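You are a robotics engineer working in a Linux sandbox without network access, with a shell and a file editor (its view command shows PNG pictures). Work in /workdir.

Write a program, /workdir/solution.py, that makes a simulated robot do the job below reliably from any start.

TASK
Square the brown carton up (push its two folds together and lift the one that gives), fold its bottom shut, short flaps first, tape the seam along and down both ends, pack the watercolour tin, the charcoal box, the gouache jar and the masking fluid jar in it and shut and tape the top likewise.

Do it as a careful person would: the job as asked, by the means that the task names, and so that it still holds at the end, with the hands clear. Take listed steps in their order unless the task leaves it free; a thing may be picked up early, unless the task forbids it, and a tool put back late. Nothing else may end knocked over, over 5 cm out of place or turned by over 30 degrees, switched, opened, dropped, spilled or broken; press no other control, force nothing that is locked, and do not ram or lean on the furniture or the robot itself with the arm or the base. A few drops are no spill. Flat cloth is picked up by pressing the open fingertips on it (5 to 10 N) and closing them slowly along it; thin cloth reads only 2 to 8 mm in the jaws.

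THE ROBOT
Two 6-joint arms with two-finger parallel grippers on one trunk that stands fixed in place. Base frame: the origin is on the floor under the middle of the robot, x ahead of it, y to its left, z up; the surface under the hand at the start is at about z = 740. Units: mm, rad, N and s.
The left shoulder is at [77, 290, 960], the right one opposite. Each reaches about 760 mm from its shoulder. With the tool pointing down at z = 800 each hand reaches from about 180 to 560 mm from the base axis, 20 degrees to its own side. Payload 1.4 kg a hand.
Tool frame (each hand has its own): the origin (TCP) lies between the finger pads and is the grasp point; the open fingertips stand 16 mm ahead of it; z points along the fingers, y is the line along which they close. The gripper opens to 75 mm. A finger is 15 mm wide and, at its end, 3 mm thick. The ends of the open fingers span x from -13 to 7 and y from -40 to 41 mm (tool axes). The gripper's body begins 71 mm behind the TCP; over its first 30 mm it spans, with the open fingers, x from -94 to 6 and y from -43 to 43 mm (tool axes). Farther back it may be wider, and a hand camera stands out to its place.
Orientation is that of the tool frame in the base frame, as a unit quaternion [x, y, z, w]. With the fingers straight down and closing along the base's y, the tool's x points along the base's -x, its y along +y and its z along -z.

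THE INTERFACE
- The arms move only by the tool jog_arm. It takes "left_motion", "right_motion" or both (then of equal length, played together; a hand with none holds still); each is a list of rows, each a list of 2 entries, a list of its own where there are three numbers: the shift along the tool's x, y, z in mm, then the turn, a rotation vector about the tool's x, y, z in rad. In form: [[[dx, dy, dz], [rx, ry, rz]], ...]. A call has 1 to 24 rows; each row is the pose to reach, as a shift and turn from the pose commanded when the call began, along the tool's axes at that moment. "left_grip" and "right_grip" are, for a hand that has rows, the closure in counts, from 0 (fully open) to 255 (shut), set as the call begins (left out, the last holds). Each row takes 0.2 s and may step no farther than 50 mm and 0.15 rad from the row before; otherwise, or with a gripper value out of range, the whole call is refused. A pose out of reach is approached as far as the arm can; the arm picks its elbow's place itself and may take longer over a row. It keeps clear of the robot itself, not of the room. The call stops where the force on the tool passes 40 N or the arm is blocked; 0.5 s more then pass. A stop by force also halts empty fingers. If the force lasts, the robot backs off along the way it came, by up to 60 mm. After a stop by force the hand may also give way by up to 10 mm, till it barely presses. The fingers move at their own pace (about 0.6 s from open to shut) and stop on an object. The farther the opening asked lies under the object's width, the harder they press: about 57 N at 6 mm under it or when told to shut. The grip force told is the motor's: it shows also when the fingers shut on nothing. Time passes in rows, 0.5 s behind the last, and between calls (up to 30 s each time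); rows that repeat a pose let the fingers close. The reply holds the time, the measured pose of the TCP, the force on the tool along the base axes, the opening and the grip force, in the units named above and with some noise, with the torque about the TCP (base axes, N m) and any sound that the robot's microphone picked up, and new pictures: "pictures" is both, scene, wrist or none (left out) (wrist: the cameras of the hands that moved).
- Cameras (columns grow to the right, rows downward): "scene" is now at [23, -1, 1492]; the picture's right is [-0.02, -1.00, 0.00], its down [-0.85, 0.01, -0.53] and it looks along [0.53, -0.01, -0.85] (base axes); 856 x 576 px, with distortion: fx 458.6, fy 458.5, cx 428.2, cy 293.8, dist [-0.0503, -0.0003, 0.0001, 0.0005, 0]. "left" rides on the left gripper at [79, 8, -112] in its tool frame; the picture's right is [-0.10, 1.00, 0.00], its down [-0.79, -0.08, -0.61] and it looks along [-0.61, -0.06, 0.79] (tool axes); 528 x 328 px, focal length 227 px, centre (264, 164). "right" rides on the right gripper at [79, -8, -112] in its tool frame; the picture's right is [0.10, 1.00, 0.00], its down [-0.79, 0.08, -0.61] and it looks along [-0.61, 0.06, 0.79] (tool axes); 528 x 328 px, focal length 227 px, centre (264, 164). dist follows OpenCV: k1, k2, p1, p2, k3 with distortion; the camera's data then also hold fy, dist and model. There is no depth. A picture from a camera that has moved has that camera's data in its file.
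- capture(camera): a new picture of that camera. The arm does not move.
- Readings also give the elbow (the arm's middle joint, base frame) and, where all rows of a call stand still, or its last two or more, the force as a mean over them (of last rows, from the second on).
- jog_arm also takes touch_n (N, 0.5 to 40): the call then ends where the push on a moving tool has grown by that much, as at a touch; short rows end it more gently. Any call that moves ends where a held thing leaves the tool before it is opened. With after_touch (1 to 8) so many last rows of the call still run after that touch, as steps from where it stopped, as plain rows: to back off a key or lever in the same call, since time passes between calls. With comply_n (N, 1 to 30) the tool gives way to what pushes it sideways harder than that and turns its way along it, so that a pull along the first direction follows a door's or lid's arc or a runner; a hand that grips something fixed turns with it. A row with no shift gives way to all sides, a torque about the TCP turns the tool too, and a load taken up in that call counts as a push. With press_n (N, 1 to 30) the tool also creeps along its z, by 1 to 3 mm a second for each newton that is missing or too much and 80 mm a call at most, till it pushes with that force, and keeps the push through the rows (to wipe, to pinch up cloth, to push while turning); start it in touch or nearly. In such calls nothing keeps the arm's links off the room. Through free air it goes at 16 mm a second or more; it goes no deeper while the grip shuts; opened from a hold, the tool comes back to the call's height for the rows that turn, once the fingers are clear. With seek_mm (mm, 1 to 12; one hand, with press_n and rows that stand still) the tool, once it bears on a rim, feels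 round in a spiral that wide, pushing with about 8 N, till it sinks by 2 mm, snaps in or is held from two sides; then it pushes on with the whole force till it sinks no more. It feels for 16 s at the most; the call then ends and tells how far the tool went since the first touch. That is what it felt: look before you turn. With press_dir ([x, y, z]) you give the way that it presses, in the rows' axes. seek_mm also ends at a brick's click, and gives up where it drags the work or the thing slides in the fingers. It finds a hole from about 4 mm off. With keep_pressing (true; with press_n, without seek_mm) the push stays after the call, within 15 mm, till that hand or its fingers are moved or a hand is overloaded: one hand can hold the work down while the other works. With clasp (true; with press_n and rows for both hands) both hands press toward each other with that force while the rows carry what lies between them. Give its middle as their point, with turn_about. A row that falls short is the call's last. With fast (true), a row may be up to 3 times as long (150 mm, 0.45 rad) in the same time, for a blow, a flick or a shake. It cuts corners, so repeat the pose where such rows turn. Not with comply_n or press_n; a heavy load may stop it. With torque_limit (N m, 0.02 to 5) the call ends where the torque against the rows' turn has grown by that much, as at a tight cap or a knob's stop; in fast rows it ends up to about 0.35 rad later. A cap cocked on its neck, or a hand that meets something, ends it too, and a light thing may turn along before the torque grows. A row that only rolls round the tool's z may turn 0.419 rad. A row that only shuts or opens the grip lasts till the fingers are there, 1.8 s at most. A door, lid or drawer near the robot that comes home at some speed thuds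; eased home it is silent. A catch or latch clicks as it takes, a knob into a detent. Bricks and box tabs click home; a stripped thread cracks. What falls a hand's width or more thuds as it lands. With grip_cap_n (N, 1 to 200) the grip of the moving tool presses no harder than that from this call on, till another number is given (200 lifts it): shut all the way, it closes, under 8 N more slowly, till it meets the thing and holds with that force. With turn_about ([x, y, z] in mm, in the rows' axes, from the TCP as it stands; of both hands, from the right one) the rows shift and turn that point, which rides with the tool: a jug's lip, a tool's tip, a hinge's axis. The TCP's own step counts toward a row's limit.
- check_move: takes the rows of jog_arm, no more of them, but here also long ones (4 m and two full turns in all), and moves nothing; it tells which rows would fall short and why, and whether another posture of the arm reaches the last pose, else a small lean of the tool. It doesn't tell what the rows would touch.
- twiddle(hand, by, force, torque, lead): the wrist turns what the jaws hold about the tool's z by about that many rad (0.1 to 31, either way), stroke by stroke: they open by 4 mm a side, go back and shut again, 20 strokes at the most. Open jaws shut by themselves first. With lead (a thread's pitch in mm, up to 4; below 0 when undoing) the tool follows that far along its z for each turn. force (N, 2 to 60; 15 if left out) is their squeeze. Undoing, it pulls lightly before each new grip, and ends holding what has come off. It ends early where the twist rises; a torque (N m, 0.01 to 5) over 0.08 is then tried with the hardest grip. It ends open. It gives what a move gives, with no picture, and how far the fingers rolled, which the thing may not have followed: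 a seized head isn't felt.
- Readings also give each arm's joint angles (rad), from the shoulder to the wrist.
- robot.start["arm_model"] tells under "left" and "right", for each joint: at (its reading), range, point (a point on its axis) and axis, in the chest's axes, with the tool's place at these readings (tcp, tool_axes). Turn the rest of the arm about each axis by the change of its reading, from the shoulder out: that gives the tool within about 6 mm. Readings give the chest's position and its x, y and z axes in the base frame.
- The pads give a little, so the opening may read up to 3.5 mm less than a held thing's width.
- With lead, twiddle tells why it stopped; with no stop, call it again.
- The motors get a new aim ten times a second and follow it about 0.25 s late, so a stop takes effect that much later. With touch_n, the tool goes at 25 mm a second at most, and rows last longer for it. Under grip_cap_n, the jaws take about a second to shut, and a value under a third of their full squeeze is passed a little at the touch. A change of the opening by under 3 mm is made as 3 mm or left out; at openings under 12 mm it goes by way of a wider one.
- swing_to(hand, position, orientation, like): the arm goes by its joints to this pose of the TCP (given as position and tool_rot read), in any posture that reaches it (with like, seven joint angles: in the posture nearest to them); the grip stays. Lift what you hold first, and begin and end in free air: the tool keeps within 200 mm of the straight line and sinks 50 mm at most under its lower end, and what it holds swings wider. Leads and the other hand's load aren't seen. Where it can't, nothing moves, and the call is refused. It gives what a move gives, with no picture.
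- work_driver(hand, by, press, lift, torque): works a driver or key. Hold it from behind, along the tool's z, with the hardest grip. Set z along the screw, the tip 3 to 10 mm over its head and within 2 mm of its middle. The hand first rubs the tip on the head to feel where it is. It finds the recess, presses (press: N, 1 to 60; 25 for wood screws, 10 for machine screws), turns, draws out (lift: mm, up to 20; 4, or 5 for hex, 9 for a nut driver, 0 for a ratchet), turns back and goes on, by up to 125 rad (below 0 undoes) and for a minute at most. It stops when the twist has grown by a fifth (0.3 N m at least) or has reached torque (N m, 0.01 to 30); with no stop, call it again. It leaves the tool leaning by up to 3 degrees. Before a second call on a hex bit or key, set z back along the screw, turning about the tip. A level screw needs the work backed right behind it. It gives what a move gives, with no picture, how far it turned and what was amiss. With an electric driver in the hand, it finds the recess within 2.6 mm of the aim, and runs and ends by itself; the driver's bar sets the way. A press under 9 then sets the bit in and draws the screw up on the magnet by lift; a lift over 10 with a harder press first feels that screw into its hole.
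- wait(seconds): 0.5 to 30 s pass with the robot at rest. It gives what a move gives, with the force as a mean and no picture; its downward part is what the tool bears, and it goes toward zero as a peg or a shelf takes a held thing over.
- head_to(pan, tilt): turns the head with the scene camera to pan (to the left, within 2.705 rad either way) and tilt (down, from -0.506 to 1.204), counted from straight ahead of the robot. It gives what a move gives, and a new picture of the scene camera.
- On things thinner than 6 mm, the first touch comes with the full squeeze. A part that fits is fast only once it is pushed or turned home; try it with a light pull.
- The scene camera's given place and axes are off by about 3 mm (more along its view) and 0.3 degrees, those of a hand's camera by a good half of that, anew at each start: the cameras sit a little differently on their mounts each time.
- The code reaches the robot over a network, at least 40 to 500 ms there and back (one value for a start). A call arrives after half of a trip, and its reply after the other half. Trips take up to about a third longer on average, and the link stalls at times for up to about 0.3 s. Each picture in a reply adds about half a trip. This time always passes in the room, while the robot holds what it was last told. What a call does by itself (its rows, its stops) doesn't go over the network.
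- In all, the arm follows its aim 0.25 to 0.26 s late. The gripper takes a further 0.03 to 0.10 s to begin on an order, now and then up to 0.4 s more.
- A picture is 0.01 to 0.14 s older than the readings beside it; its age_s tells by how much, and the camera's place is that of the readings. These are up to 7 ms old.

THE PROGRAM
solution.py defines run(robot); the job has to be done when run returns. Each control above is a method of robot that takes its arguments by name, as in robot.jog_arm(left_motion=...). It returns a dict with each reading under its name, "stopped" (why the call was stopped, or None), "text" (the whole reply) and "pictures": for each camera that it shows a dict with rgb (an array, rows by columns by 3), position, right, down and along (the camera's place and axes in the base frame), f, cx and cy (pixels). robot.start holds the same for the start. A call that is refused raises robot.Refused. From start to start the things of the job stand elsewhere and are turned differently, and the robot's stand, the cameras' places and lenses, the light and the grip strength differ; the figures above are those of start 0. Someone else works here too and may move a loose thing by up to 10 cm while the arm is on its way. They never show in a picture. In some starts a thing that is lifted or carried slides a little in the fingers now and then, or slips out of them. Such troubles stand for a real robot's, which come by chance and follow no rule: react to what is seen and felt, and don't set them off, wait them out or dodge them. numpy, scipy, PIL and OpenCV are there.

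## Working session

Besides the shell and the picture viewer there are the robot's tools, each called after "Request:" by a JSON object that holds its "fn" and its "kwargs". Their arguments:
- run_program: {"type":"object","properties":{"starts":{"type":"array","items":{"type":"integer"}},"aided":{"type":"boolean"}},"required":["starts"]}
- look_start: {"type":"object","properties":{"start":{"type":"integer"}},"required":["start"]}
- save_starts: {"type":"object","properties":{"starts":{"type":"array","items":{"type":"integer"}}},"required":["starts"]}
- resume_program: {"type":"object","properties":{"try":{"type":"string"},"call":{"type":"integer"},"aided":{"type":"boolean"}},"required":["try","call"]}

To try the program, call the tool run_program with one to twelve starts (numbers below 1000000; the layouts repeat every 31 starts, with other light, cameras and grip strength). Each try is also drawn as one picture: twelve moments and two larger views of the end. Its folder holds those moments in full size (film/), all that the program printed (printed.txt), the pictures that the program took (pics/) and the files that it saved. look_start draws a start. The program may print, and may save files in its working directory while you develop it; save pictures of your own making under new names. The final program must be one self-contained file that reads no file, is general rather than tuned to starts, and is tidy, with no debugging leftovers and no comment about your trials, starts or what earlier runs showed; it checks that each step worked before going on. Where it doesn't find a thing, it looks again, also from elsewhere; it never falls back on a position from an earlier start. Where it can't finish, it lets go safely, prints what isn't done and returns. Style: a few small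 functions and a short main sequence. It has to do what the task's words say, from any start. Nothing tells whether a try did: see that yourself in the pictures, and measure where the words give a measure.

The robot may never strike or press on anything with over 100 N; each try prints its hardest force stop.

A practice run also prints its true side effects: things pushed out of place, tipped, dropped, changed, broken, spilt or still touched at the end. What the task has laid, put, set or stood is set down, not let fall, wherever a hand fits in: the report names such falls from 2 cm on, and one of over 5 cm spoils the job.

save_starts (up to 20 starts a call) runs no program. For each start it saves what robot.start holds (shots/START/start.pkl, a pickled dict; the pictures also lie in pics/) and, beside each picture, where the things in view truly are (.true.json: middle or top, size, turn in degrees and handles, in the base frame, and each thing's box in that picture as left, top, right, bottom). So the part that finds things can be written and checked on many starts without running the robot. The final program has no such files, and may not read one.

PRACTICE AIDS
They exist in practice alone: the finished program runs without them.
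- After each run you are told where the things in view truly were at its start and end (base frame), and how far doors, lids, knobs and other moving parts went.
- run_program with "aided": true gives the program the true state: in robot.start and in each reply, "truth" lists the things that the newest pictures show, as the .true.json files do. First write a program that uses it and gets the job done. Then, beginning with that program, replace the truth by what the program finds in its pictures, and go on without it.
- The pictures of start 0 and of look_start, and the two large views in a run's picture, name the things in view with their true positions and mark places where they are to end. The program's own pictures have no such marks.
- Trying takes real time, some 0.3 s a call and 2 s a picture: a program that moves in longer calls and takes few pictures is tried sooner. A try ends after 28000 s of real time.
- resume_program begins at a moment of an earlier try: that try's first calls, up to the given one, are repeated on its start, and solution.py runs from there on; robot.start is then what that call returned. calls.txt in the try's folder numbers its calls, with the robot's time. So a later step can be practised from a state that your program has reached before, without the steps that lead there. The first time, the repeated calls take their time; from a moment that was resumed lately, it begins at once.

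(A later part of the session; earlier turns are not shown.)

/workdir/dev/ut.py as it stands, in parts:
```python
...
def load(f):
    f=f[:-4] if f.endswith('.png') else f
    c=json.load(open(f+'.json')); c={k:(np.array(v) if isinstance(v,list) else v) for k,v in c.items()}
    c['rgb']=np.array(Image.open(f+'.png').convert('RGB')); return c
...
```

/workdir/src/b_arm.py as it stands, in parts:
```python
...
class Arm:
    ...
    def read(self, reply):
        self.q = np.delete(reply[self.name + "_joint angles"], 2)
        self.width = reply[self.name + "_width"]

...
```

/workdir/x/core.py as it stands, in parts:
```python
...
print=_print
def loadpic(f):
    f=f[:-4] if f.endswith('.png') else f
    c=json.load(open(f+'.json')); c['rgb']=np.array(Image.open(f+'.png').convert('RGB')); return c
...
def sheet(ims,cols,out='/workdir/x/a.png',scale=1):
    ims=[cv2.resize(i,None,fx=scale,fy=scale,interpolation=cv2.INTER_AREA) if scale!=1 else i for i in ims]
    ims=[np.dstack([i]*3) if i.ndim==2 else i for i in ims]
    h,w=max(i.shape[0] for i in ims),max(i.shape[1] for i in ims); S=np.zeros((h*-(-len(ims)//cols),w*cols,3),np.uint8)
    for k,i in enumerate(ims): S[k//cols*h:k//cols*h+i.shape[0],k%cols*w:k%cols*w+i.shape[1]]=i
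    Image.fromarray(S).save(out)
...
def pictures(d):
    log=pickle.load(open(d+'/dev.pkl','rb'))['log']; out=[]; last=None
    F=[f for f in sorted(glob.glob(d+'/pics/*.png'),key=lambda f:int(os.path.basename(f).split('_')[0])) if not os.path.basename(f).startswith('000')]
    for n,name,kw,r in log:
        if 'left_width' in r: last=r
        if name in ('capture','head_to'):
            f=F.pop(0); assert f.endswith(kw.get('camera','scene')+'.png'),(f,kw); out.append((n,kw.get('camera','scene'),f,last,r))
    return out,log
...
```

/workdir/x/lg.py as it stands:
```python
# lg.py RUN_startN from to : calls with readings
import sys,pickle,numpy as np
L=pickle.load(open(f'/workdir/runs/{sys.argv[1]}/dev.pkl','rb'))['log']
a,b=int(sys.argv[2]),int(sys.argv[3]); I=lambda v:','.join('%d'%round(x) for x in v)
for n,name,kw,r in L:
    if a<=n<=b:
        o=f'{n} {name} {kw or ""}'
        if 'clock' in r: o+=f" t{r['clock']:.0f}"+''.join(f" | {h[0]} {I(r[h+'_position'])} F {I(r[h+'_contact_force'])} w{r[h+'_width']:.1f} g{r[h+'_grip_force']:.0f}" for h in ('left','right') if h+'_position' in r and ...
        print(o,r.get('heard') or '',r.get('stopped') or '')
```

Request:
{"fn": "resume_program", "kwargs": {"try": "069_start1", "call": 125, "aided": true}}

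```text
start 1: the program ran to its end; ended at 303 s after 66 calls; force stops 0; side effects: none; picture: runs/072_start1/film.png
truly, at the start (base frame, mm): brown carton middle [402.0, -53.0, 742.0], turned -97.0 degrees; watercolour tin middle [436.0, 133.0, 751.0], turned 90.0 degrees; brown carton inside top [358.0, -48.0, 813.0], turned -97.0 degrees; charcoal box middle [624.0, 222.0, 753.0], turned 26.0 degrees; gouache jar middle [421.0, 218.0, 761.0], turned 131.0 degrees; masking fluid jar middle [577.0, 105.0, 761.0], turned -72.0 degrees; brown carton back bottom flap middle [300.0, -182.0, 751.0], turned to 0.0 degrees (shut 90.0, open 0.0); brown carton front bottom flap middle [317.0, -43.0, 742.0], turned to 0.0 degrees (shut 90.0, open 0.0); brown carton left bottom flap middle [324.0, -14.0, 748.0], turned to 0.0 degrees (shut 90.0, open 0.0); brown carton back wall middle [386.0, -192.0, 751.0], turned to 178.0 degrees (shut 90.0, open 0.0); brown carton left wall middle [406.0, -23.0, 748.0], turned to 2.0 degrees (shut 90.0, open 0.0); brown carton left top flap middle [488.0, -33.0, 748.0], turned to 0.0 degrees (shut 90.0, open 0.0); brown carton back top flap middle [472.0, -202.0, 751.0], turned to 0.0 degrees (shut 90.0, open 0.0); brown carton front top flap middle [488.0, -63.0, 742.0], turned to 0.0 degrees (shut 90.0, open 0.0)
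truly, at the end (base frame, mm): brown carton middle [347.0, -17.0, 861.0], turned -91.0 degrees; brown carton front bottom flap middle [347.0, -17.0, 948.0], turned to 0.6 degrees (shut 90.0, open 0.0); brown carton right bottom flap middle [419.0, -87.0, 911.0], turned to 86.3 degrees (shut 90.0, open 0.0); brown carton left bottom flap middle [418.0, 46.0, 913.0], turned to 82.1 degrees (shut 90.0, open 0.0); brown carton right wall middle [417.0, -122.0, 861.0], turned to 87.8 degrees (shut 90.0, open 0.0); brown carton back bottom flap middle [491.0, -24.0, 948.0], turned to -1.4 degrees (shut 90.0, open 0.0); brown carton back wall middle [490.0, -24.0, 861.0], turned to 92.2 degrees (shut 90.0, open 0.0); brown carton right top flap middle [417.0, -122.0, 779.0], turned to -0.0 degrees (shut 90.0, open 0.0); carton leaflet middle [750.0, -93.0, 873.0], turned -99.0 degrees; red tape gun middle [504.0, -489.0, 769.0], turned 9.0 degrees
truly, parts that move: brown carton back bottom flap turns from 90 (shut) to 0 (open) degrees: 0 at the start, -1.4 to 0 on the way, -1.4 at the end; brown carton front bottom flap turns from 90 (shut) to 0 (open) degrees: 0 at the start, -0.1 to 0.9 on the way, 0.6 at the end; brown carton left bottom flap turns from 90 (shut) to 0 (open) degrees: 0 at the start, 0 to 141.6 on the way, 82.1 at the end; brown carton back wall turns from 90 (shut) to 0 (open) degrees: 178 at the start, 91 to 178 on the way, 92.2 at the end; brown carton left wall turns from 90 (shut) to 0 (open) degrees: 2 at the start, 2 to 89 on the way, 87.8 at the end; brown carton left top flap turns from 90 (shut) to 0 (open) degrees: 0 at the start, 0 to 1.2 on the way, 1.1 at the end; brown carton back top flap turns from 90 (shut) to 0 (open) degrees: 0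 at the start, 0 to 1.5 on the way, 1.1 at the end; brown carton front top flap turns from 90 (shut) to 0 (open) degrees: 0 at the start, -0.5 to 1.1 on the way, 0.2 at the end
      #189 | l p 395,-16,949 off 2,0,2 deg 0,0,0 F 1,0,-1 w 0 | r p 391,-141,946 off 0,-3,-2 deg -1,0,0 F 0,0,-2 w 0 cpu 2
```

```bash
cd /workdir; cut -c1-140 runs/072_start1/log.txt
```

```text
cycle 0 #137 l_f:139 lw:87 r_f:81 [409.0, -64.0, 906.0] -92.0 tilt 90
      #137 | l p 389,0,879 off -5,8,-1 deg 2,1,0 F 1,-2,3 w 0 | r p 390,-136,950 off 0,2,2 deg 0,0,0 F 0,0,-1 w 0
cycle 1 #143 l_f:139 lw:87 r_f:84 [409.0, -64.0, 906.0] -92.0 tilt 90
      #143 | l p 390,1,880 off -4,8,0 deg 2,1,0 F 1,-2,3 w 0 | r p 391,-137,947 off 0,1,-1 deg 0,0,0 F 0,0,-1 w 0
cycle 2 #149 l_f:139 lw:87 r_f:95 [409.0, -64.0, 906.0] -92.0 tilt 90
      #149 | l p 390,0,879 off -4,8,-1 deg 2,1,0 F 1,-1,2 w 0 | r p 390,-137,946 off -1,1,-1 deg 0,0,0 F -1,1,-1 w 0
cycle 3 #155 l_f:139 lw:87 r_f:96 [410.0, -64.0, 906.0] -92.0 tilt 90
      #155 | l p 390,0,880 off -4,8,0 deg 1,1,0 F 1,-2,2 w 0 | r p 389,-136,948 off -2,2,0 deg 0,0,0 F 0,0,-1 w 0
cycle 4 #161 l_f:139 lw:87 r_f:92 [410.0, -65.0, 906.0] -91.0 tilt 90
      #161 | l p 391,1,880 off -3,9,0 deg 2,1,0 F 1,-1,1 w 0 | r p 389,-137,948 off -1,1,0 deg 0,0,0 F -1,0,-1 w 0
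left after long hold #164 l_f:82 lw:87 r_f:86 [414.0, -56.0, 906.0] -93.0 tilt 90
      #164 | l p 393,-17,947 off 0,0,0 deg 0,0,0 F 0,1,-1 w 0 | r p 389,-137,947 off -2,1,0 deg 0,0,0 F 0,0,0 w 0
deep #169 l_f:120 lw:88 r_f:86 [414.0, -31.0, 906.0] -95.0 tilt 90
      #169 | l p 392,18,873 off -2,13,2 deg 2,1,0 F -1,2,1 w 0 | r p 390,-136,949 off -1,2,1 deg 0,0,0 F 0,0,-1 w 0
rest #173 l_f:82 lw:87 r_f:86 [414.0, -31.0, 906.0] -95.0 tilt 90
      #173 | l p 393,-16,946 off 0,0,-2 deg 0,0,0 F -2,0,0 w 0 | r p 390,-137,949 off -1,1,1 deg 0,0,0 F -1,1,-1 w 0
down 8 #178 l_f:82 lw:87 r_f:86 [414.0, -31.0, 906.0] -95.0 tilt 90
      #178 | l p 394,-16,947 off 0,0,0 deg 0,0,0 F 0,0,-2 w 0 | r p 374,-162,855 off -16,-15,-25 deg -4,5,0 F -1,0,1 w 0
rest #181 l_f:82 lw:87 r_f:86 [414.0, -31.0, 906.0] -95.0 tilt 90
      #181 | l p 394,-17,948 off 0,0,0 deg 0,0,0 F 0,1,-1 w 0 | r p 391,-140,946 off 0,-2,-2 deg -1,0,0 F -1,0,0 w 0
down 14 #186 l_f:82 lw:87 r_f:86 [414.0, -31.0, 906.0] -95.0 tilt 90
      #186 | l p 394,-17,949 off 1,0,1 deg 0,0,0 F -1,0,-1 w 0 | r p 362,-168,842 off -29,-21,-38 deg -6,7,0 F 0,0,0 w 0
rest #189 l_f:82 lw:87 r_f:86 [414.0, -31.0, 906.0] -95.0 tilt 90
      #189 | l p 395,-16,949 off 2,0,2 deg 0,0,0 F 1,0,-1 w 0 | r p 391,-141,946 off 0,-3,-2 deg -1,0,0 F 0,0,-2 w 0
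```

```bash
cd /workdir
for s in 1 12 19 0; do echo == $s; sed -n '/STEP 4/,/STEP 5/p' runs/071_start$s/log.txt | grep -v " | l p" | cut -c1-110 | sed 's/l_f:\([0-9]*\) lw:\([0-9]*\) r_f:\([0-9]*\)/\1 \2 \3/'; done
```

```text
== 1
STEP 4 fold_long_flaps
  longs 0 #136 b_f:3 83 87 83 [404.0, -76.0, 906.0] -92.0 tilt 90
  longs 8 #138 b_f:11 f_f:8 83 88 83 [406.0, -75.0, 906.0] -93.0 tilt 90
  longs 18 #140 b_f:22 f_f:12 83 89 84 [409.0, -78.0, 906.0] -95.0 tilt 90
  longs 30 #142 b_f:30 f_f:14 83 89 84 [414.0, -81.0, 906.0] -97.0 tilt 90
  longs 42 #144 b_f:33 f_f:16 84 89 85 [418.0, -84.0, 906.0] -98.0 tilt 90
  longs 55 #146 b_f:31 83 88 87 [455.0, -98.0, 906.0] -118.0 tilt 90
  longs 68 #148 b_f:31 83 88 87 [455.0, -98.0, 906.0] -118.0 tilt 90
  longs 80 #150 b_f:31 83 88 87 [455.0, -98.0, 906.0] -118.0 tilt 90
  longs 90 #152 b_f:31 83 88 87 [455.0, -98.0, 906.0] -118.0 tilt 90
  longs 92 #154 b_f:31 83 88 87 [455.0, -98.0, 906.0] -118.0 tilt 89
ERR Trouble("the long flaps don't stay folded") ['experiment:1737', 'job:1732', 'fold_long_flaps:1368']
== 12
STEP 4 fold_long_flaps
  longs 0 #150 b_f:3 f_f:3 81 87 80 [432.0, -126.0, 906.0] -92.0 tilt 90
  longs 8 #152 b_f:11 f_f:9 81 88 81 [433.0, -127.0, 906.0] -92.0 tilt 90
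  longs 18 #154 b_f:21 f_f:14 81 90 81 [436.0, -129.0, 906.0] -94.0 tilt 90
  longs 30 #156 b_f:21 f_f:21 82 90 81 [436.0, -131.0, 906.0] -95.0 tilt 90
  longs 42 #158 b_f:23 f_f:23 82 89 82 [438.0, -132.0, 906.0] -96.0 tilt 90
  longs 55 #160 b_f:27 f_f:26 83 89 83 [439.0, -133.0, 906.0] -96.0 tilt 90
  longs 68 #162 b_f:90 f_f:73 ftf:12 90 89 90 [411.0, -129.0, 905.0] -97.0 tilt 89
  longs 80 #164 b_f:90 f_f:70 ftf:7 90 89 90 [411.0, -133.0, 906.0] -95.0 tilt 90
  longs 90 #166 b_f:89 f_f:70 ftf:6 89 89 89 [404.0, -137.0, 906.0] -93.0 tilt 90
  longs 92 #168 b_f:89 f_f:70 ftf:6 89 89 89 [404.0, -137.0, 906.0] -93.0 tilt 90
  carton [ 386.1 -129.7    0.4   88.6   94.8   90.7   50.    40.6] standing 
  true #173 b_f:50 f_f:38 86 89 87 [390.0, -129.0, 906.0] -90.0 tilt 90
SNAP 5 173 t=250
STEP 5 tape_seam
== 19
STEP 4 fold_long_flaps
  longs 0 #150 b_f:4 f_f:3 82 88 82 [405.0, -40.0, 906.0] -94.0 tilt 90
  longs 8 #152 b_f:14 f_f:9 82 90 82 [408.0, -43.0, 906.0] -98.0 tilt 90
  longs 18 #154 b_f:26 f_f:15 83 90 83 [411.0, -43.0, 906.0] -99.0 tilt 90
  longs 30 #156 b_f:28 f_f:26 83 90 83 [410.0, -45.0, 906.0] -102.0 tilt 90
  longs 42 #158 b_f:36 f_f:42 86 89 85 [410.0, -45.0, 906.0] -102.0 tilt 90
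  longs 55 #160 b_f:27 f_f:29 84 89 84 [360.0, -33.0, 906.0] -109.0 tilt 90
  longs 68 #162 b_f:32 f_f:28 84 89 84 [354.0, -35.0, 906.0] -106.0 tilt 90
  longs 80 #164 b_f:35 f_f:22 84 89 85 [358.0, -37.0, 906.0] -106.0 tilt 90
  longs 90 #166 b_f:44 btf:10 f_f:16 86 89 86 [373.0, -39.0, 905.0] -103.0 tilt 90
  longs 92 #168 b_f:46 btf:12 f_f:14 86 89 86 [375.0, -40.0, 905.0] -103.0 tilt 91
  carton [368.5 -47.2  -9.8  88.7  93.1  92.3  61.4  48.8] standing 
  true #173 b_f:22 f_f:21 83 89 84 [351.0, -41.0, 906.0] -100.0 tilt 90
SNAP 5 173 t=271
STEP 5 tape_seam
== 0
STEP 4 fold_long_flaps
  longs 0 #187 b_f:3 f_f:3 81 87 81 [408.0, -96.0, 906.0] -93.0 tilt 90
  longs 8 #189 b_f:11 f_f:8 81 88 81 [411.0, -96.0, 906.0] -95.0 tilt 90
  longs 18 #191 b_f:21 f_f:13 81 89 82 [413.0, -99.0, 906.0] -97.0 tilt 90
  longs 30 #193 b_f:22 f_f:21 81 89 82 [412.0, -101.0, 906.0] -99.0 tilt 90
  longs 42 #195 b_f:24 f_f:24 82 89 82 [414.0, -104.0, 906.0] -100.0 tilt 90
  longs 55 #197 b_f:28 f_f:28 83 89 83 [415.0, -104.0, 906.0] -100.0 tilt 90
  longs 68 #199 b_f:45 f_f:71 ftf:4 88 89 88 [405.0, -106.0, 906.0] -104.0 tilt 90
  longs 80 #201 b_f:46 f_f:73 88 89 88 [408.0, -106.0, 906.0] -104.0 tilt 90
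  longs 90 #203 b_f:45 f_f:90 101 87 93 [396.0, -108.0, 906.0] -87.0 tilt 90
  longs 92 #205 b_f:44 f_f:90 101 87 92 [395.0, -109.0, 906.0] -86.0 tilt 90
  carton [ 406.1 -117.9   13.1   89.1   95.3   89.9   48.6   56.1] standing 
  true #210 b_f:26 f_f:47 88 87 88 [396.0, -111.0, 906.0] -74.0 tilt 90
SNAP 5 210 t=295
STEP 5 tape_seam
```

```bash
cd /workdir; for s in 12 19 0; do echo == $s; sed -n '/STEP 5/,$p' runs/071_start$s/log.txt | grep -v "carry 0" | cut -c1-130 | sed 's/roll #//; s/'"'"'rip'"'"'/R/g' | awk '/->/{printf "%s |", $0; next}{print}' | sed 's/  */ /g'; done
```

```text
== 12
STEP 5 tape_seam
 gun 0 #200 b_f:49 f_f:38 l_f:86 lw:89 r_f:87 [413.0, -128.0, 906.0] -33.0 tilt 90
 gun 0 #200 | l p 279,-38,944 off 1,1,0 deg 1,0,-1 F -1,2,0 w 12 | r p 388,-598,800 off 0,-3,-3 deg 0,0,0 F 0,0,-6 w 22
 216 -114,-45,10 -> -1,-116,-46 | 217 -114,-45,10 -> -1,-113,-47 [R] | 218 -114,-16,10 -> -1,-114,-20 [R] | 219 -114,-8,10 -> 0,-116,-7 | 220 -114,-4,10 -> 0,-116,-5 | 221 -114,0,10 -> 0,-116,-5 | 222 -114,4,10 -> -1,-115,0 | 223 -114,8,10 -> -1,-114,4 | 224 -114,12,10 -> -1,-107,9 | 225 -104,13,5 -> 0,-101,14 | 226 -101,12,5 -> -1,-100,12 [R] | 227 -15,12,-10 -> -1,-9,11 [R, R, R] | 233 50,12,-30 -> -2,54,11 [R, R, R, R] | 234 90,12,-56 -> -1,88,10 [R, R] | 235 94,12,-56 -> -1,91,11 | 236 98,12,-56 -> -1,94,11 | 237 102,12,-56 -> 2,104,9 | 238 106,12,-56 -> 3,116,-4 | 239 106,-1,-56 -> 0,116,-13 | 240 114,-5,-56 -> -3,116,-14 | 241 114,-5,-56 -> -5,113,-12 | 242 114,-48,-56 -> -7,113,-55 [R] | 243 114,-8,-56 -> -5,113,-14 | 244 135,-20,-56 -> -2,135,-29 | parted 0 #246 b_f:90 f_f:90 l_f:90 lw:89 r_f:90 [413.0, -126.0, 906.0] -35.0 tilt 90
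 parted 0 #246 | l p 427,-63,926 off -1,-2,1 deg -1,1,0 F 0,1,13 w 0 | r p 529,-201,1172 off 4,-2,-11 deg -1,1,-1 F -3,1,-7 w 22
 heard ['snap']
 carton [ 411.9 -121.6 55.8 88.9 90. 90. 86.5 82.4] standing 
 true #257 b_f:90 f_f:90 l_f:90 lw:89 r_f:90 [414.0, -121.0, 906.0] -34.0 tilt 90
SNAP 6 257 t=392
STEP 6 swivel 0
 carton [ 407.9 -126.3 -0.5 88.9 90. 90. 86.5 82.4] standing 
 true #275 b_f:90 f_f:90 l_f:89 lw:89 r_f:89 [411.0, -125.0, 906.0] -91.0 tilt 90
SNAP 7 275 t=416
STEP 7 tip_over
 carton [ 406.4 -124.2 -1.2 91. 0. 0. 0. 0. ] sealed
 true #294 b_f:90 f_f:90 l_f:89 lw:89 r_f:89 [454.0, -124.0, 877.0] -91.0 tilt 180
SNAP 8 294 t=437
STEP 8 tip_over
 carton [ 407.9 -124.9 -1.7 90. 0. 0. 0. 0. ] standing sealed
 true #313 b_f:90 f_f:90 l_f:89 lw:89 r_f:89 [454.0, -124.0, 877.0] -91.0 tilt 90
SNAP 9 313 t=459
STEP 9 open_short_flaps
 open 0 #325 b_f:90 f_f:90 l_f:89 ltf:-112 lw:89 r_f:89 rtf:-109 [410.0, -123.0, 748.0] -93.0 tilt 90
 open 0 #325 | l p 391,26,840 off -2,-7,2 deg -1,0,-1 F 0,0,5 w 0 | r p 382,-277,836 off -3,3,-2 deg 0,1,0 F 1,-1,4 w 0
 carton [ 407.4 -123.6 -2.4 90.2 -57.1 -57.9 0. 0. ] standing sealed
 true #329 b_f:90 f_f:90 l_f:89 ltf:-57 lw:89 r_f:89 rtf:-55 [410.0, -123.0, 748.0] -93.0 tilt 90
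SNAP 10 329 t=480
STEP 10 lead_by_flap
 carton [ 408.8 -181.2 -72.7 90.2 -57.1 -57.9 0. 0. ] standing sealed
 true #340 b_f:89 f_f:90 l_f:89 ltf:-57 lw:89 r_f:89 rtf:-55 [411.0, -181.0, 748.0] -162.0 tilt 90
SNAP 11 340 t=500
STEP 11 pack watercolour tin
 mouth 0 #353 | l p 207,585,1008 off -3,-3,0 deg 0,0,0 F 0,1,0 w 75 | r p 400,-180,870 off 1,-1,0 deg 0,0,0 F 0,0,-2 w 49
 slot 0 #355 b_f:89 f_f:90 l_f:89 ltf:-57 lw:89 r_f:89 rtf:-55 [411.0, -181.0, 748.0] -162.0 tilt 90
 slot 0 #355 | l p 207,585,1008 off -3,-3,0 deg 0,0,0 F 1,0,0 w 75 | r p 406,-206,774 off -1,-1,-1 deg 0,0,0 F -1,1,0 w 49
 packed True #359 | l p 207,585,1008 off -3,-3,0 deg 0,0,0 F -1,0,1 w 75 | r p 399,-179,944 off -1,0,-1 deg 0,0,0 F 0,-1,-1 w 60
 carton [ 408.6 -180.7 -72.9 90.2 -57.1 -57.9 0. 0. ] standing sealed
 true #359 b_f:89 f_f:90 l_f:89 ltf:-57 lw:89 r_f:89 rtf:-55 [410.0, -180.0, 748.0] -162.0 tilt 90
SNAP 12 359 t=525
STEP 12 pack charcoal box
ERR Trouble('a move ended early: right hand out of reach, approached as far as the arm can') ['experiment:1737', 'job:1732', 'pack
== 19
STEP 5 tape_seam
 gun 0 #215 b_f:22 f_f:21 l_f:83 lw:89 r_f:84 [399.0, -57.0, 906.0] -32.0 tilt 90
 gun 0 #215 | l p 214,592,1005 off 1,1,-3 deg 0,0,0 F 0,-2,0 w 75 | r p 409,-505,801 off 2,0,-2 deg 0,0,0 F 0,1,-6 w 22
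 231 -114,-45,10 -> -1,-119,-47 | 232 -114,-45,10 -> 0,-115,-47 | 233 -114,-16,10 -> -1,-116,-21 | 234 -114,-8,10 -> 0,-118,-12 | 235 -114,-4,10 -> 0,-118,-10 | 236 -114,0,10 -> -1,-118,-6 | 237 -114,4,10 -> 0,-119,-2 | 238 -114,8,10 -> -1,-118,3 | 239 -114,12,10 -> -1,-118,4 | 240 -114,16,10 -> -1,-113,11 | 241 -114,20,10 -> -3,-101,15 | 242 -104,13,5 -> -1,-101,15 | 243 -101,12,5 -> -1,-100,14 | 244 -15,12,-10 -> -33,13,-25 | 250 50,12,-30 -> -33,19,-11 | 251 90,12,-56 -> -26,56,16 | 252 94,12,-56 -> -25,59,19 | 253 98,12,-56 -> -24,63,21 | 254 102,12,-56 -> -24,64,22 | 255 106,12,-56 -> -4,91,24 | 256 110,12,-56 -> -1,94,24 | 257 114,12,-56 -> 1,99,25 | 258 118,12,-56 -> 1,129,1 | 259 118,-1,-56 -> -3,124,-12 | 260 114,-5,-56 -> -9,107,-14 | 261 114,-5,-56 -> -13,96,-8 | 262 114,-48,-56 -> -13,96,-50 | 263 114,-8,-56 -> -13,95,-10 | 264 135,-20,-56 -> -5,136,-31 | parted 0 #266 b_f:89 f_f:24 l_f:134 lw:87 r_f:95 [503.0, -15.0, 904.0] -53.0 tilt 91
 parted 0 #266 | l p 427,14,887 off 14,8,-38 deg 7,-3,2 F 2,-3,10 w 0 | r p 504,-129,1175 off -11,0,-9 deg 2,6,0 F -4,-2,-4 w 22
 heard []
 carton [489.2 -16.6 31.1 85.8 90. 90. 95.4 82.6] standing 
 true #276 b_f:53 l_f:85 lw:87 r_f:91 [489.0, -10.0, 906.0] -59.0 tilt 90
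SNAP 6 276 t=456
STEP 6 swivel 0
 carton [407.8 -40.8 1. 85.8 90. 90. 95.4 82.6] standing 
 true #294 b_f:52 btf:8 l_f:85 lw:87 r_f:88 [409.0, -35.0, 906.0] -90.0 tilt 90
SNAP 7 294 t=479
STEP 7 tip_over
 carton [479.9 -29.4 -0.8 83.3 0. 0. 0. 0. ] sealed
 true #314 b_f:52 btf:8 l_f:85 lw:87 r_f:88 [454.0, -33.0, 814.0] -91.0 tilt 180
SNAP 8 314 t=505
STEP 8 tip_over
ERR Trouble("the carton can't be found") ['experiment:1737', 'job:1732', 'tip_over:1244', 'find:798']
== 0
STEP 5 tape_seam
 gun 0 #254 b_f:27 f_f:47 l_f:88 lw:87 r_f:88 [403.0, -107.0, 906.0] -31.0 tilt 90
 gun 0 #254 | l p 209,592,1011 off -5,-4,-1 deg 0,0,0 F 1,0,0 w 75 | r p 412,-559,800 off 0,2,-3 deg 0,0,0 F 1,0,-6 w 22
 271 -114,-45,10 -> -2,-119,-48 | 272 -114,-45,10 -> -1,-115,-46 [R] | 273 -114,-16,10 -> -3,-112,-21 [R] | 274 -114,-8,10 -> -3,-118,-14 | 275 -114,-4,10 -> -3,-118,-12 | 276 -114,0,10 -> -3,-118,-9 | 277 -114,4,10 -> -2,-117,-1 | 278 -114,8,10 -> -3,-114,3 | 279 -114,12,10 -> -4,-110,9 | 280 -114,16,10 -> -6,-95,12 | 281 -104,13,5 -> -2,-97,11 | 282 -101,12,5 -> -3,-97,10 [R] | 283 -15,12,-10 -> -3,-10,11 [R, R, R] | 289 50,12,-30 -> -1,54,12 [R, R, R, R] | 290 90,12,-56 -> 0,89,11 [R, R] | 291 94,12,-56 -> -1,92,12 | 292 98,12,-56 -> -1,96,12 | 293 102,12,-56 -> 0,102,12 | 294 106,12,-56 -> 1,116,-2 | 295 106,-1,-56 -> -1,115,-13 | 296 114,-5,-56 -> -4,115,-15 | 297 114,-5,-56 -> -6,111,-14 | 298 114,-48,-56 -> -7,112,-57 | 299 114,-8,-56 -> -6,111,-15 | 300 135,-20,-56 -> -3,135,-29 | parted 0 #302 b_f:90 f_f:90 ftf:3 l_f:90 lw:87 r_f:90 [399.0, -115.0, 906.0] -31.0 tilt 90
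 parted 0 #302 | l p 414,-54,927 off -3,-4,2 deg -2,1,0 F 1,1,14 w 0 | r p 523,-184,1172 off 1,-2,-12 deg 0,2,-1 F -3,1,-6 w 22
 heard ['snap']
 carton [ 403.8 -116.3 59.3 86.9 90. 90. 87.9 81.9] standing 
 true #313 b_f:90 f_f:90 ftf:3 l_f:90 lw:87 r_f:90 [400.0, -112.0, 906.0] -31.0 tilt 90
SNAP 6 313 t=460
STEP 6 swivel 0
 carton [ 407.1 -102.8 0. 86.9 90. 90. 87.9 81.9] standing 
 true #332 b_f:90 f_f:90 l_f:89 lw:87 r_f:89 [407.0, -97.0, 906.0] -90.0 tilt 90
SNAP 7 332 t=483
STEP 7 tip_over
 carton [ 489.7 -135.5 0.7 83.4 0. 0. 0. 0. ] sealed
 true #352 b_f:90 f_f:90 l_f:90 lw:87 r_f:90 [438.0, -137.0, 916.0] -83.0 tilt 91
SNAP 8 352 t=505
STEP 8 tip_over
ERR Trouble('a move ended early: stopped in row 4 (left hand): the arm was blocked; the commanded pose is now the measured one') [
```

```bash
cd /workdir; sed -n '/STEP 7/,/STEP 8/p' runs/071_start0/log.txt | cut -c1-150; sed -n '/STEP 7/,/STEP 8/p' runs/071_start5/log.txt | cut -c1-150; python3 x/lg.py 071_start0 333 342 | cut -c1-150; python3 - <<'EOF'
exec(open('/workdir/x/core.py').read())
P,log=pictures('/workdir/runs/071_start0')
ims=[loadpic(f)['rgb'] for n,c,f,last,r in P if 300<n<353]
print([(n,c) for n,c,f,last,r in P if 300<n<353])
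ims=[i[60:390,170:700] if i.shape[1]>600 else i for i in ims]
sheet(ims[:12],3,scale=0.8)
EOF
```

```text
STEP 7 tip_over
  carry 0 #342 | l p 401,13,923 off -1,-3,8 deg -1,0,0 F 0,12,-2 w 11 | r p 408,-221,922 off 5,1,8 deg 0,-2,0 F 0,-11,-2 w 12
  carry 0 #343 | l p 397,-23,972 off -13,-39,40 deg -8,-5,-8 F 0,0,-1 w 12 | r p 396,-191,941 off -14,31,10 deg 5,0,8 F -2,0,-2 w 12
  carry 0 #344 | l p 407,-22,969 off -10,-38,32 deg -8,-4,-7 F -2,0,0 w 12 | r p 402,-188,949 off -15,34,12 deg 7,1,7 F -2,0,0 w 12
  carry 0 #345 | l p 414,-21,955 off -11,-37,26 deg -7,-2,-6 F -3,1,0 w 12 | r p 409,-188,942 off -16,34,13 deg 8,2,5 F -3,0,-1 w 12
  carry 0 #346 | l p 424,-21,935 off -9,-37,24 deg -7,-2,-5 F -2,1,0 w 12 | r p 424,-187,930 off -9,35,19 deg 9,1,3 F -2,0,0 w 12
  carry 0 #347 | l p 438,-25,931 off -2,-40,48 deg -11,-3,-4 F -3,3,5 w 12 | r p 437,-186,927 off -3,36,44 deg 11,1,0 F -2,-6,10 w 12
  carry 0 #348 | l p 457,-22,925 off 9,-37,78 deg -15,-4,-2 F -1,6,12 w 12 | r p 457,-186,922 off 8,37,75 deg 14,0,-4 F 0,-8,17 w 12
  carry 0 #349 | l p 457,-21,923 off 9,-36,108 deg -20,-3,-3 F 0,11,18 w 11 | r p 456,-186,919 off 7,37,104 deg 20,3,-8 F 2,-14,26 w 11
  carton [ 489.7 -135.5    0.7   83.4    0.     0.     0.     0. ]  sealed
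  true #352 b_f:90 f_f:90 l_f:90 lw:87 r_f:90 [438.0, -137.0, 916.0] -83.0 tilt 91
SNAP 8 352 t=505
STEP 8 tip_over
STEP 7 tip_over
  carry 0 #313 | l p 405,-7,915 off 1,1,2 deg -1,0,0 F 0,9,-3 w 12 | r p 405,-243,919 off 2,3,6 deg 0,-1,1 F 0,-8,-2 w 12
  carry 0 #314 | l p 417,-6,934 off 6,2,4 deg 0,-2,1 F 0,9,-2 w 11 | r p 413,-242,937 off 3,4,7 deg 1,-2,2 F -2,-8,0 w 12
  carry 0 #315 | l p 422,-5,934 off 5,3,-2 deg 0,-2,1 F -3,10,-1 w 11 | r p 419,-241,940 off 2,5,5 deg 2,-1,1 F -3,-9,0 w 12
  carry 0 #316 | l p 429,-6,924 off 4,1,-5 deg 1,-1,1 F -2,10,-2 w 11 | r p 427,-241,932 off 3,4,3 deg 2,-1,1 F -3,-9,0 w 12
  carry 0 #317 | l p 439,-5,906 off 7,1,-5 deg 1,-2,1 F -2,11,-1 w 11 | r p 434,-241,915 off 2,4,4 deg 2,-1,0 F -2,-10,0 w 12
  carry 0 #318 | l p 443,-5,879 off 3,1,-4 deg 1,-1,0 F -4,10,-1 w 12 | r p 439,-241,888 off 0,4,5 deg 3,0,0 F -3,-8,1 w 12
  carry 0 #319 | l p 449,-5,843 off 3,1,-4 deg 1,-1,0 F -5,9,-1 w 12 | r p 451,-240,851 off 4,4,3 deg 2,-1,-1 F -3,-9,0 w 12
  carry 0 #320 | l p 446,-5,819 off -1,1,4 deg 0,0,0 F 0,12,3 w 12 | r p 446,-240,824 off -1,4,9 deg 2,1,-1 F -1,-11,3 w 12
  carton [ 403.3 -123.1   -0.4   91.4    0.     0.     0.     0. ]  sealed
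  true #323 b_f:90 f_f:90 l_f:89 lw:89 r_f:89 [451.0, -121.0, 878.0] -90.0 tilt 180
SNAP 8 323 t=477
STEP 8 tip_over
333 jog_arm {'left_grip': 214, 'right_grip': 214} t485 | l 406,62,942 F 2,0,0 w11.9 g0 | r 402,-256,958 F 2,0,0 w12.2 g0  
334 capture {'camera': 'left'}  
335 capture {'camera': 'right'}  
336 capture {'camera': 'scene'}  
337 capture {'camera': 'scene'}  
338 jog_arm  t487 | l 407,40,873 F 0,-1,1 w11.9 g0 | r 402,-232,889 F 0,0,1 w12.2 g0  
339 jog_arm  t488 | l 415,32,897 F 0,-1,-2 w11.9 g0 | r 411,-232,904 F 0,0,-2 w12.2 g0  
340 jog_arm  t489 | l 413,22,889 F -2,2,1 w11.9 g0 | r 412,-218,902 F 2,-2,-1 w12.2 g0  
341 jog_arm  t491 | l 412,19,890 F -1,11,0 w11.6 g0 | r 410,-216,904 F 1,-10,-1 w11.6 g0  
342 jog_arm  t492 | l 410,19,905 F 0,12,-2 w11.2 g0 | r 412,-216,918 F 0,-11,-2 w11.6 g0  
[(302, 'scene'), (313, 'scene'), (316, 'left'), (317, 'right'), (318, 'scene'), (319, 'scene'), (332, 'scene'), (334, 'left'), (335, 'right'), (336, 'scene'), (337, 'scene'), (352, 'scene')]
```

View /workdir/x/a.png

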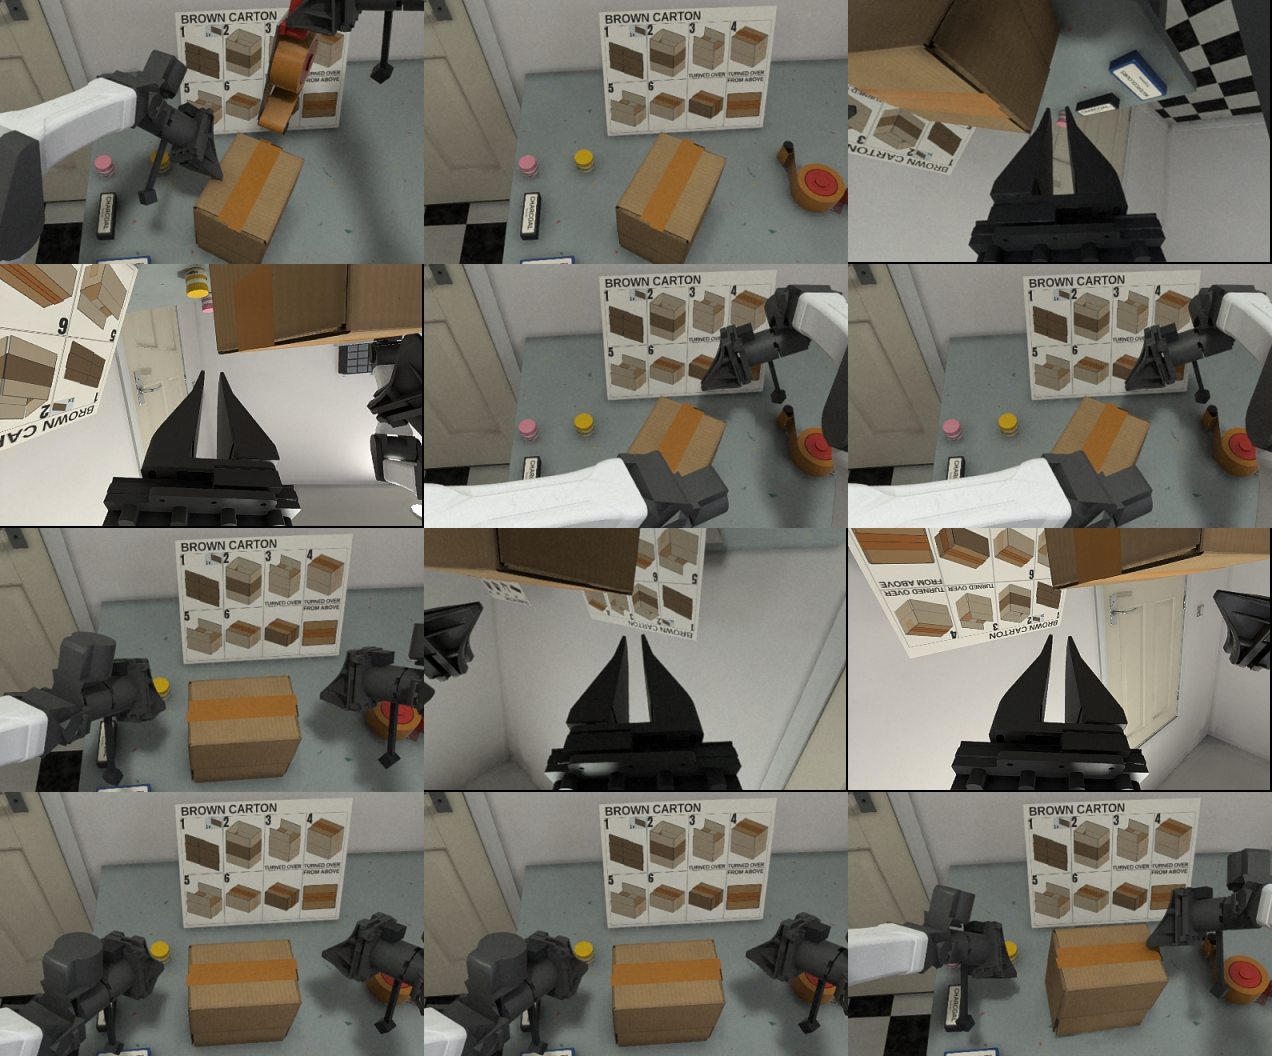

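```bash
cd /workdir; python3 x/lg.py 071_start12 359 366 r | cut -c1-150; grep -n "" runs/071_start12/solution.py | sed -n '985,993p'; python3 - <<'EOF'
import pickle,numpy as np
D=pickle.load(open('/workdir/runs/071_start12/dev.pkl','rb'))
for n,name,kw,r in D['log'][-5:]:
    if 'right_joint angles' in r: print(n,r['right_joint angles'],{k:v for k,v in r.items() if 'reach' in k})
print(D['arms'][-1])
EOF
tail -8 runs/071_start12/calls.txt | cut -c1-400
```

```text
359 capture {'camera': 'scene'}  
360 jog_arm {'right_grip': 0, 'left_grip': 0} t531 | r 267,151,834 F -1,-3,0 w74.9 g0  
361 jog_arm {'right_grip': 0, 'left_grip': 0} t532 | r 267,152,834 F -1,-3,0 w74.9 g0  
362 capture {'camera': 'right'}  
363 capture {'camera': 'scene'}  
364 jog_arm  t533 | r 268,154,829 F 0,0,1 w74.9 g0  
365 capture {'camera': 'scene'}  
985:        raise Trouble(f"the {name} isn't in the fingers")
986:
987:
988:def pick(rig, arm, name, shut, held):
989:    """From above a thing: go down, shut the fingers on it and lift it."""
990:    T = rig.things[name].frame @ shut
991:    rig.move({arm: hover(T, 30)}, settle=1)
992:    rig.move({arm: T}, step=10)
993:    rig.grip({arm: 0})
361 [1.229, 0.955, 0.0, 1.011, 1.077, 1.58, -1.265] {}
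364 [1.229, 0.958, 0.0, 1.025, 1.049, 1.58, -1.271] {'right hand out of reach, approached as far as the arm can': "row 1 (row 1: the arm would meet the robot's body; short by 12.0 mm and 0.017 rad)"}
(364, [('right', array([ 1.22436695,  1.00294786,  1.06026376,  0.98221409,  1.58168712,
       -1.27470917]), array([ 1.,  1.,  1., -1., -1., -1.]), array([-1.08248001e-05, -1.15800096e-05, -5.63442927e-06,  1.20516125e-11,
       -1.30441301e-04,  6.13153523e-12]), array([0., 0., 0.]), False, array([[ 8.33364242e-01, -5.52724199e-01,  1.21145705e-17,
         2.90107883e+02],
       [-5.52724199e-01, -8.33364242e-01,  2.44007640e-18,
         1.32515223e+02],
       [-8.68671231e-18,  8.78964279e-18, -1.00000000e+00,
         7.93000000e+02],
       [ 0.00000000e+00,  0.00000000e+00,  0.00000000e+00,
         1.00000000e+00]]), array([-0.00806709, -0.00660581,  0.0362457 ,  0.06652705, -0.01089079,
       -0.06495399]), array([[1.00000000e+00, 0.00000000e+00, 0.00000000e+00, 2.54659320e+01],
       [0.00000000e+00, 1.00000000e+00, 0.00000000e+00, 3.01402698e+00],
       [0.00000000e+00, 0.00000000e+00, 1.00000000e+00, 1.31112925e-02],
       [0.00000000e+00, 0.00000000e+00, 0.00000000e+00, 1.00000000e+00]]))])
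359 525.3 s capture
360 531.0 s jog_arm
361 532.0 s jog_arm
362 532.0 s capture
363 532.2 s capture
364 533.1 s jog_arm
365 533.1 s capture
366 536.1 s head_to
```

```bash
cd /workdir; rm x/a.png; python3 - <<'EOF'
exec(open('/workdir/x/core.py').read())
ims=[]
for s,a,b in ((5,286,345),(12,257,316)):
    P,log=pictures(f'/workdir/runs/071_start{s}')
    sel=[(n,c,f) for n,c,f,last,r in P if a<n<b and c!='scene']
    print([(n,c) for n,c,f in sel])
    ims+=[loadpic(f)['rgb'][:200] for n,c,f in sel][:6]
sheet(ims,3,scale=0.85)
EOF
cat dev/e33.py | head -40
```

```text
[(289, 'left'), (290, 'right'), (306, 'left'), (307, 'right'), (325, 'left'), (326, 'right'), (344, 'left')]
[(260, 'left'), (261, 'right'), (277, 'left'), (278, 'right'), (296, 'left'), (297, 'right'), (315, 'left')]

def main(g):
    K=g.mem['K']; T=Tape(g,K); P,st,push=T.P,T.st,T.push
    def now(): return at(inv(K)@g.pose('right')@inv(T.H),ROL)
    def go(y,z,th,fy,fz,**kw):
        push(fy,fz); g.move(right=P(y,z,th),step=5,turn=.05,**kw); print((y,z),now().round(),(K[:3,:3].T@g.r['right_contact_force']).round(),g.r.get('heard'))
    for y,th in ((50,-30),(75,-45),(90,-56)): go(y,12,th,.5,-3)
    y=90
    while now()[2]>8 and y<135: y+=4; go(y,12,-56,.5,-1.5)
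    go(y,-1,-56,0,0); go(112,-3,-56,-1,0); go(112,-3,-56,-4,0,hold=3)
    for z in (-10,-20,-30,-45,-60,-75): go(112,z,-56,-4,0)
    go(135,-75,-56,0,0); g.move(right=[P(140,50,-25),P(-100,80,0)],step=25,pictures='scene')
```

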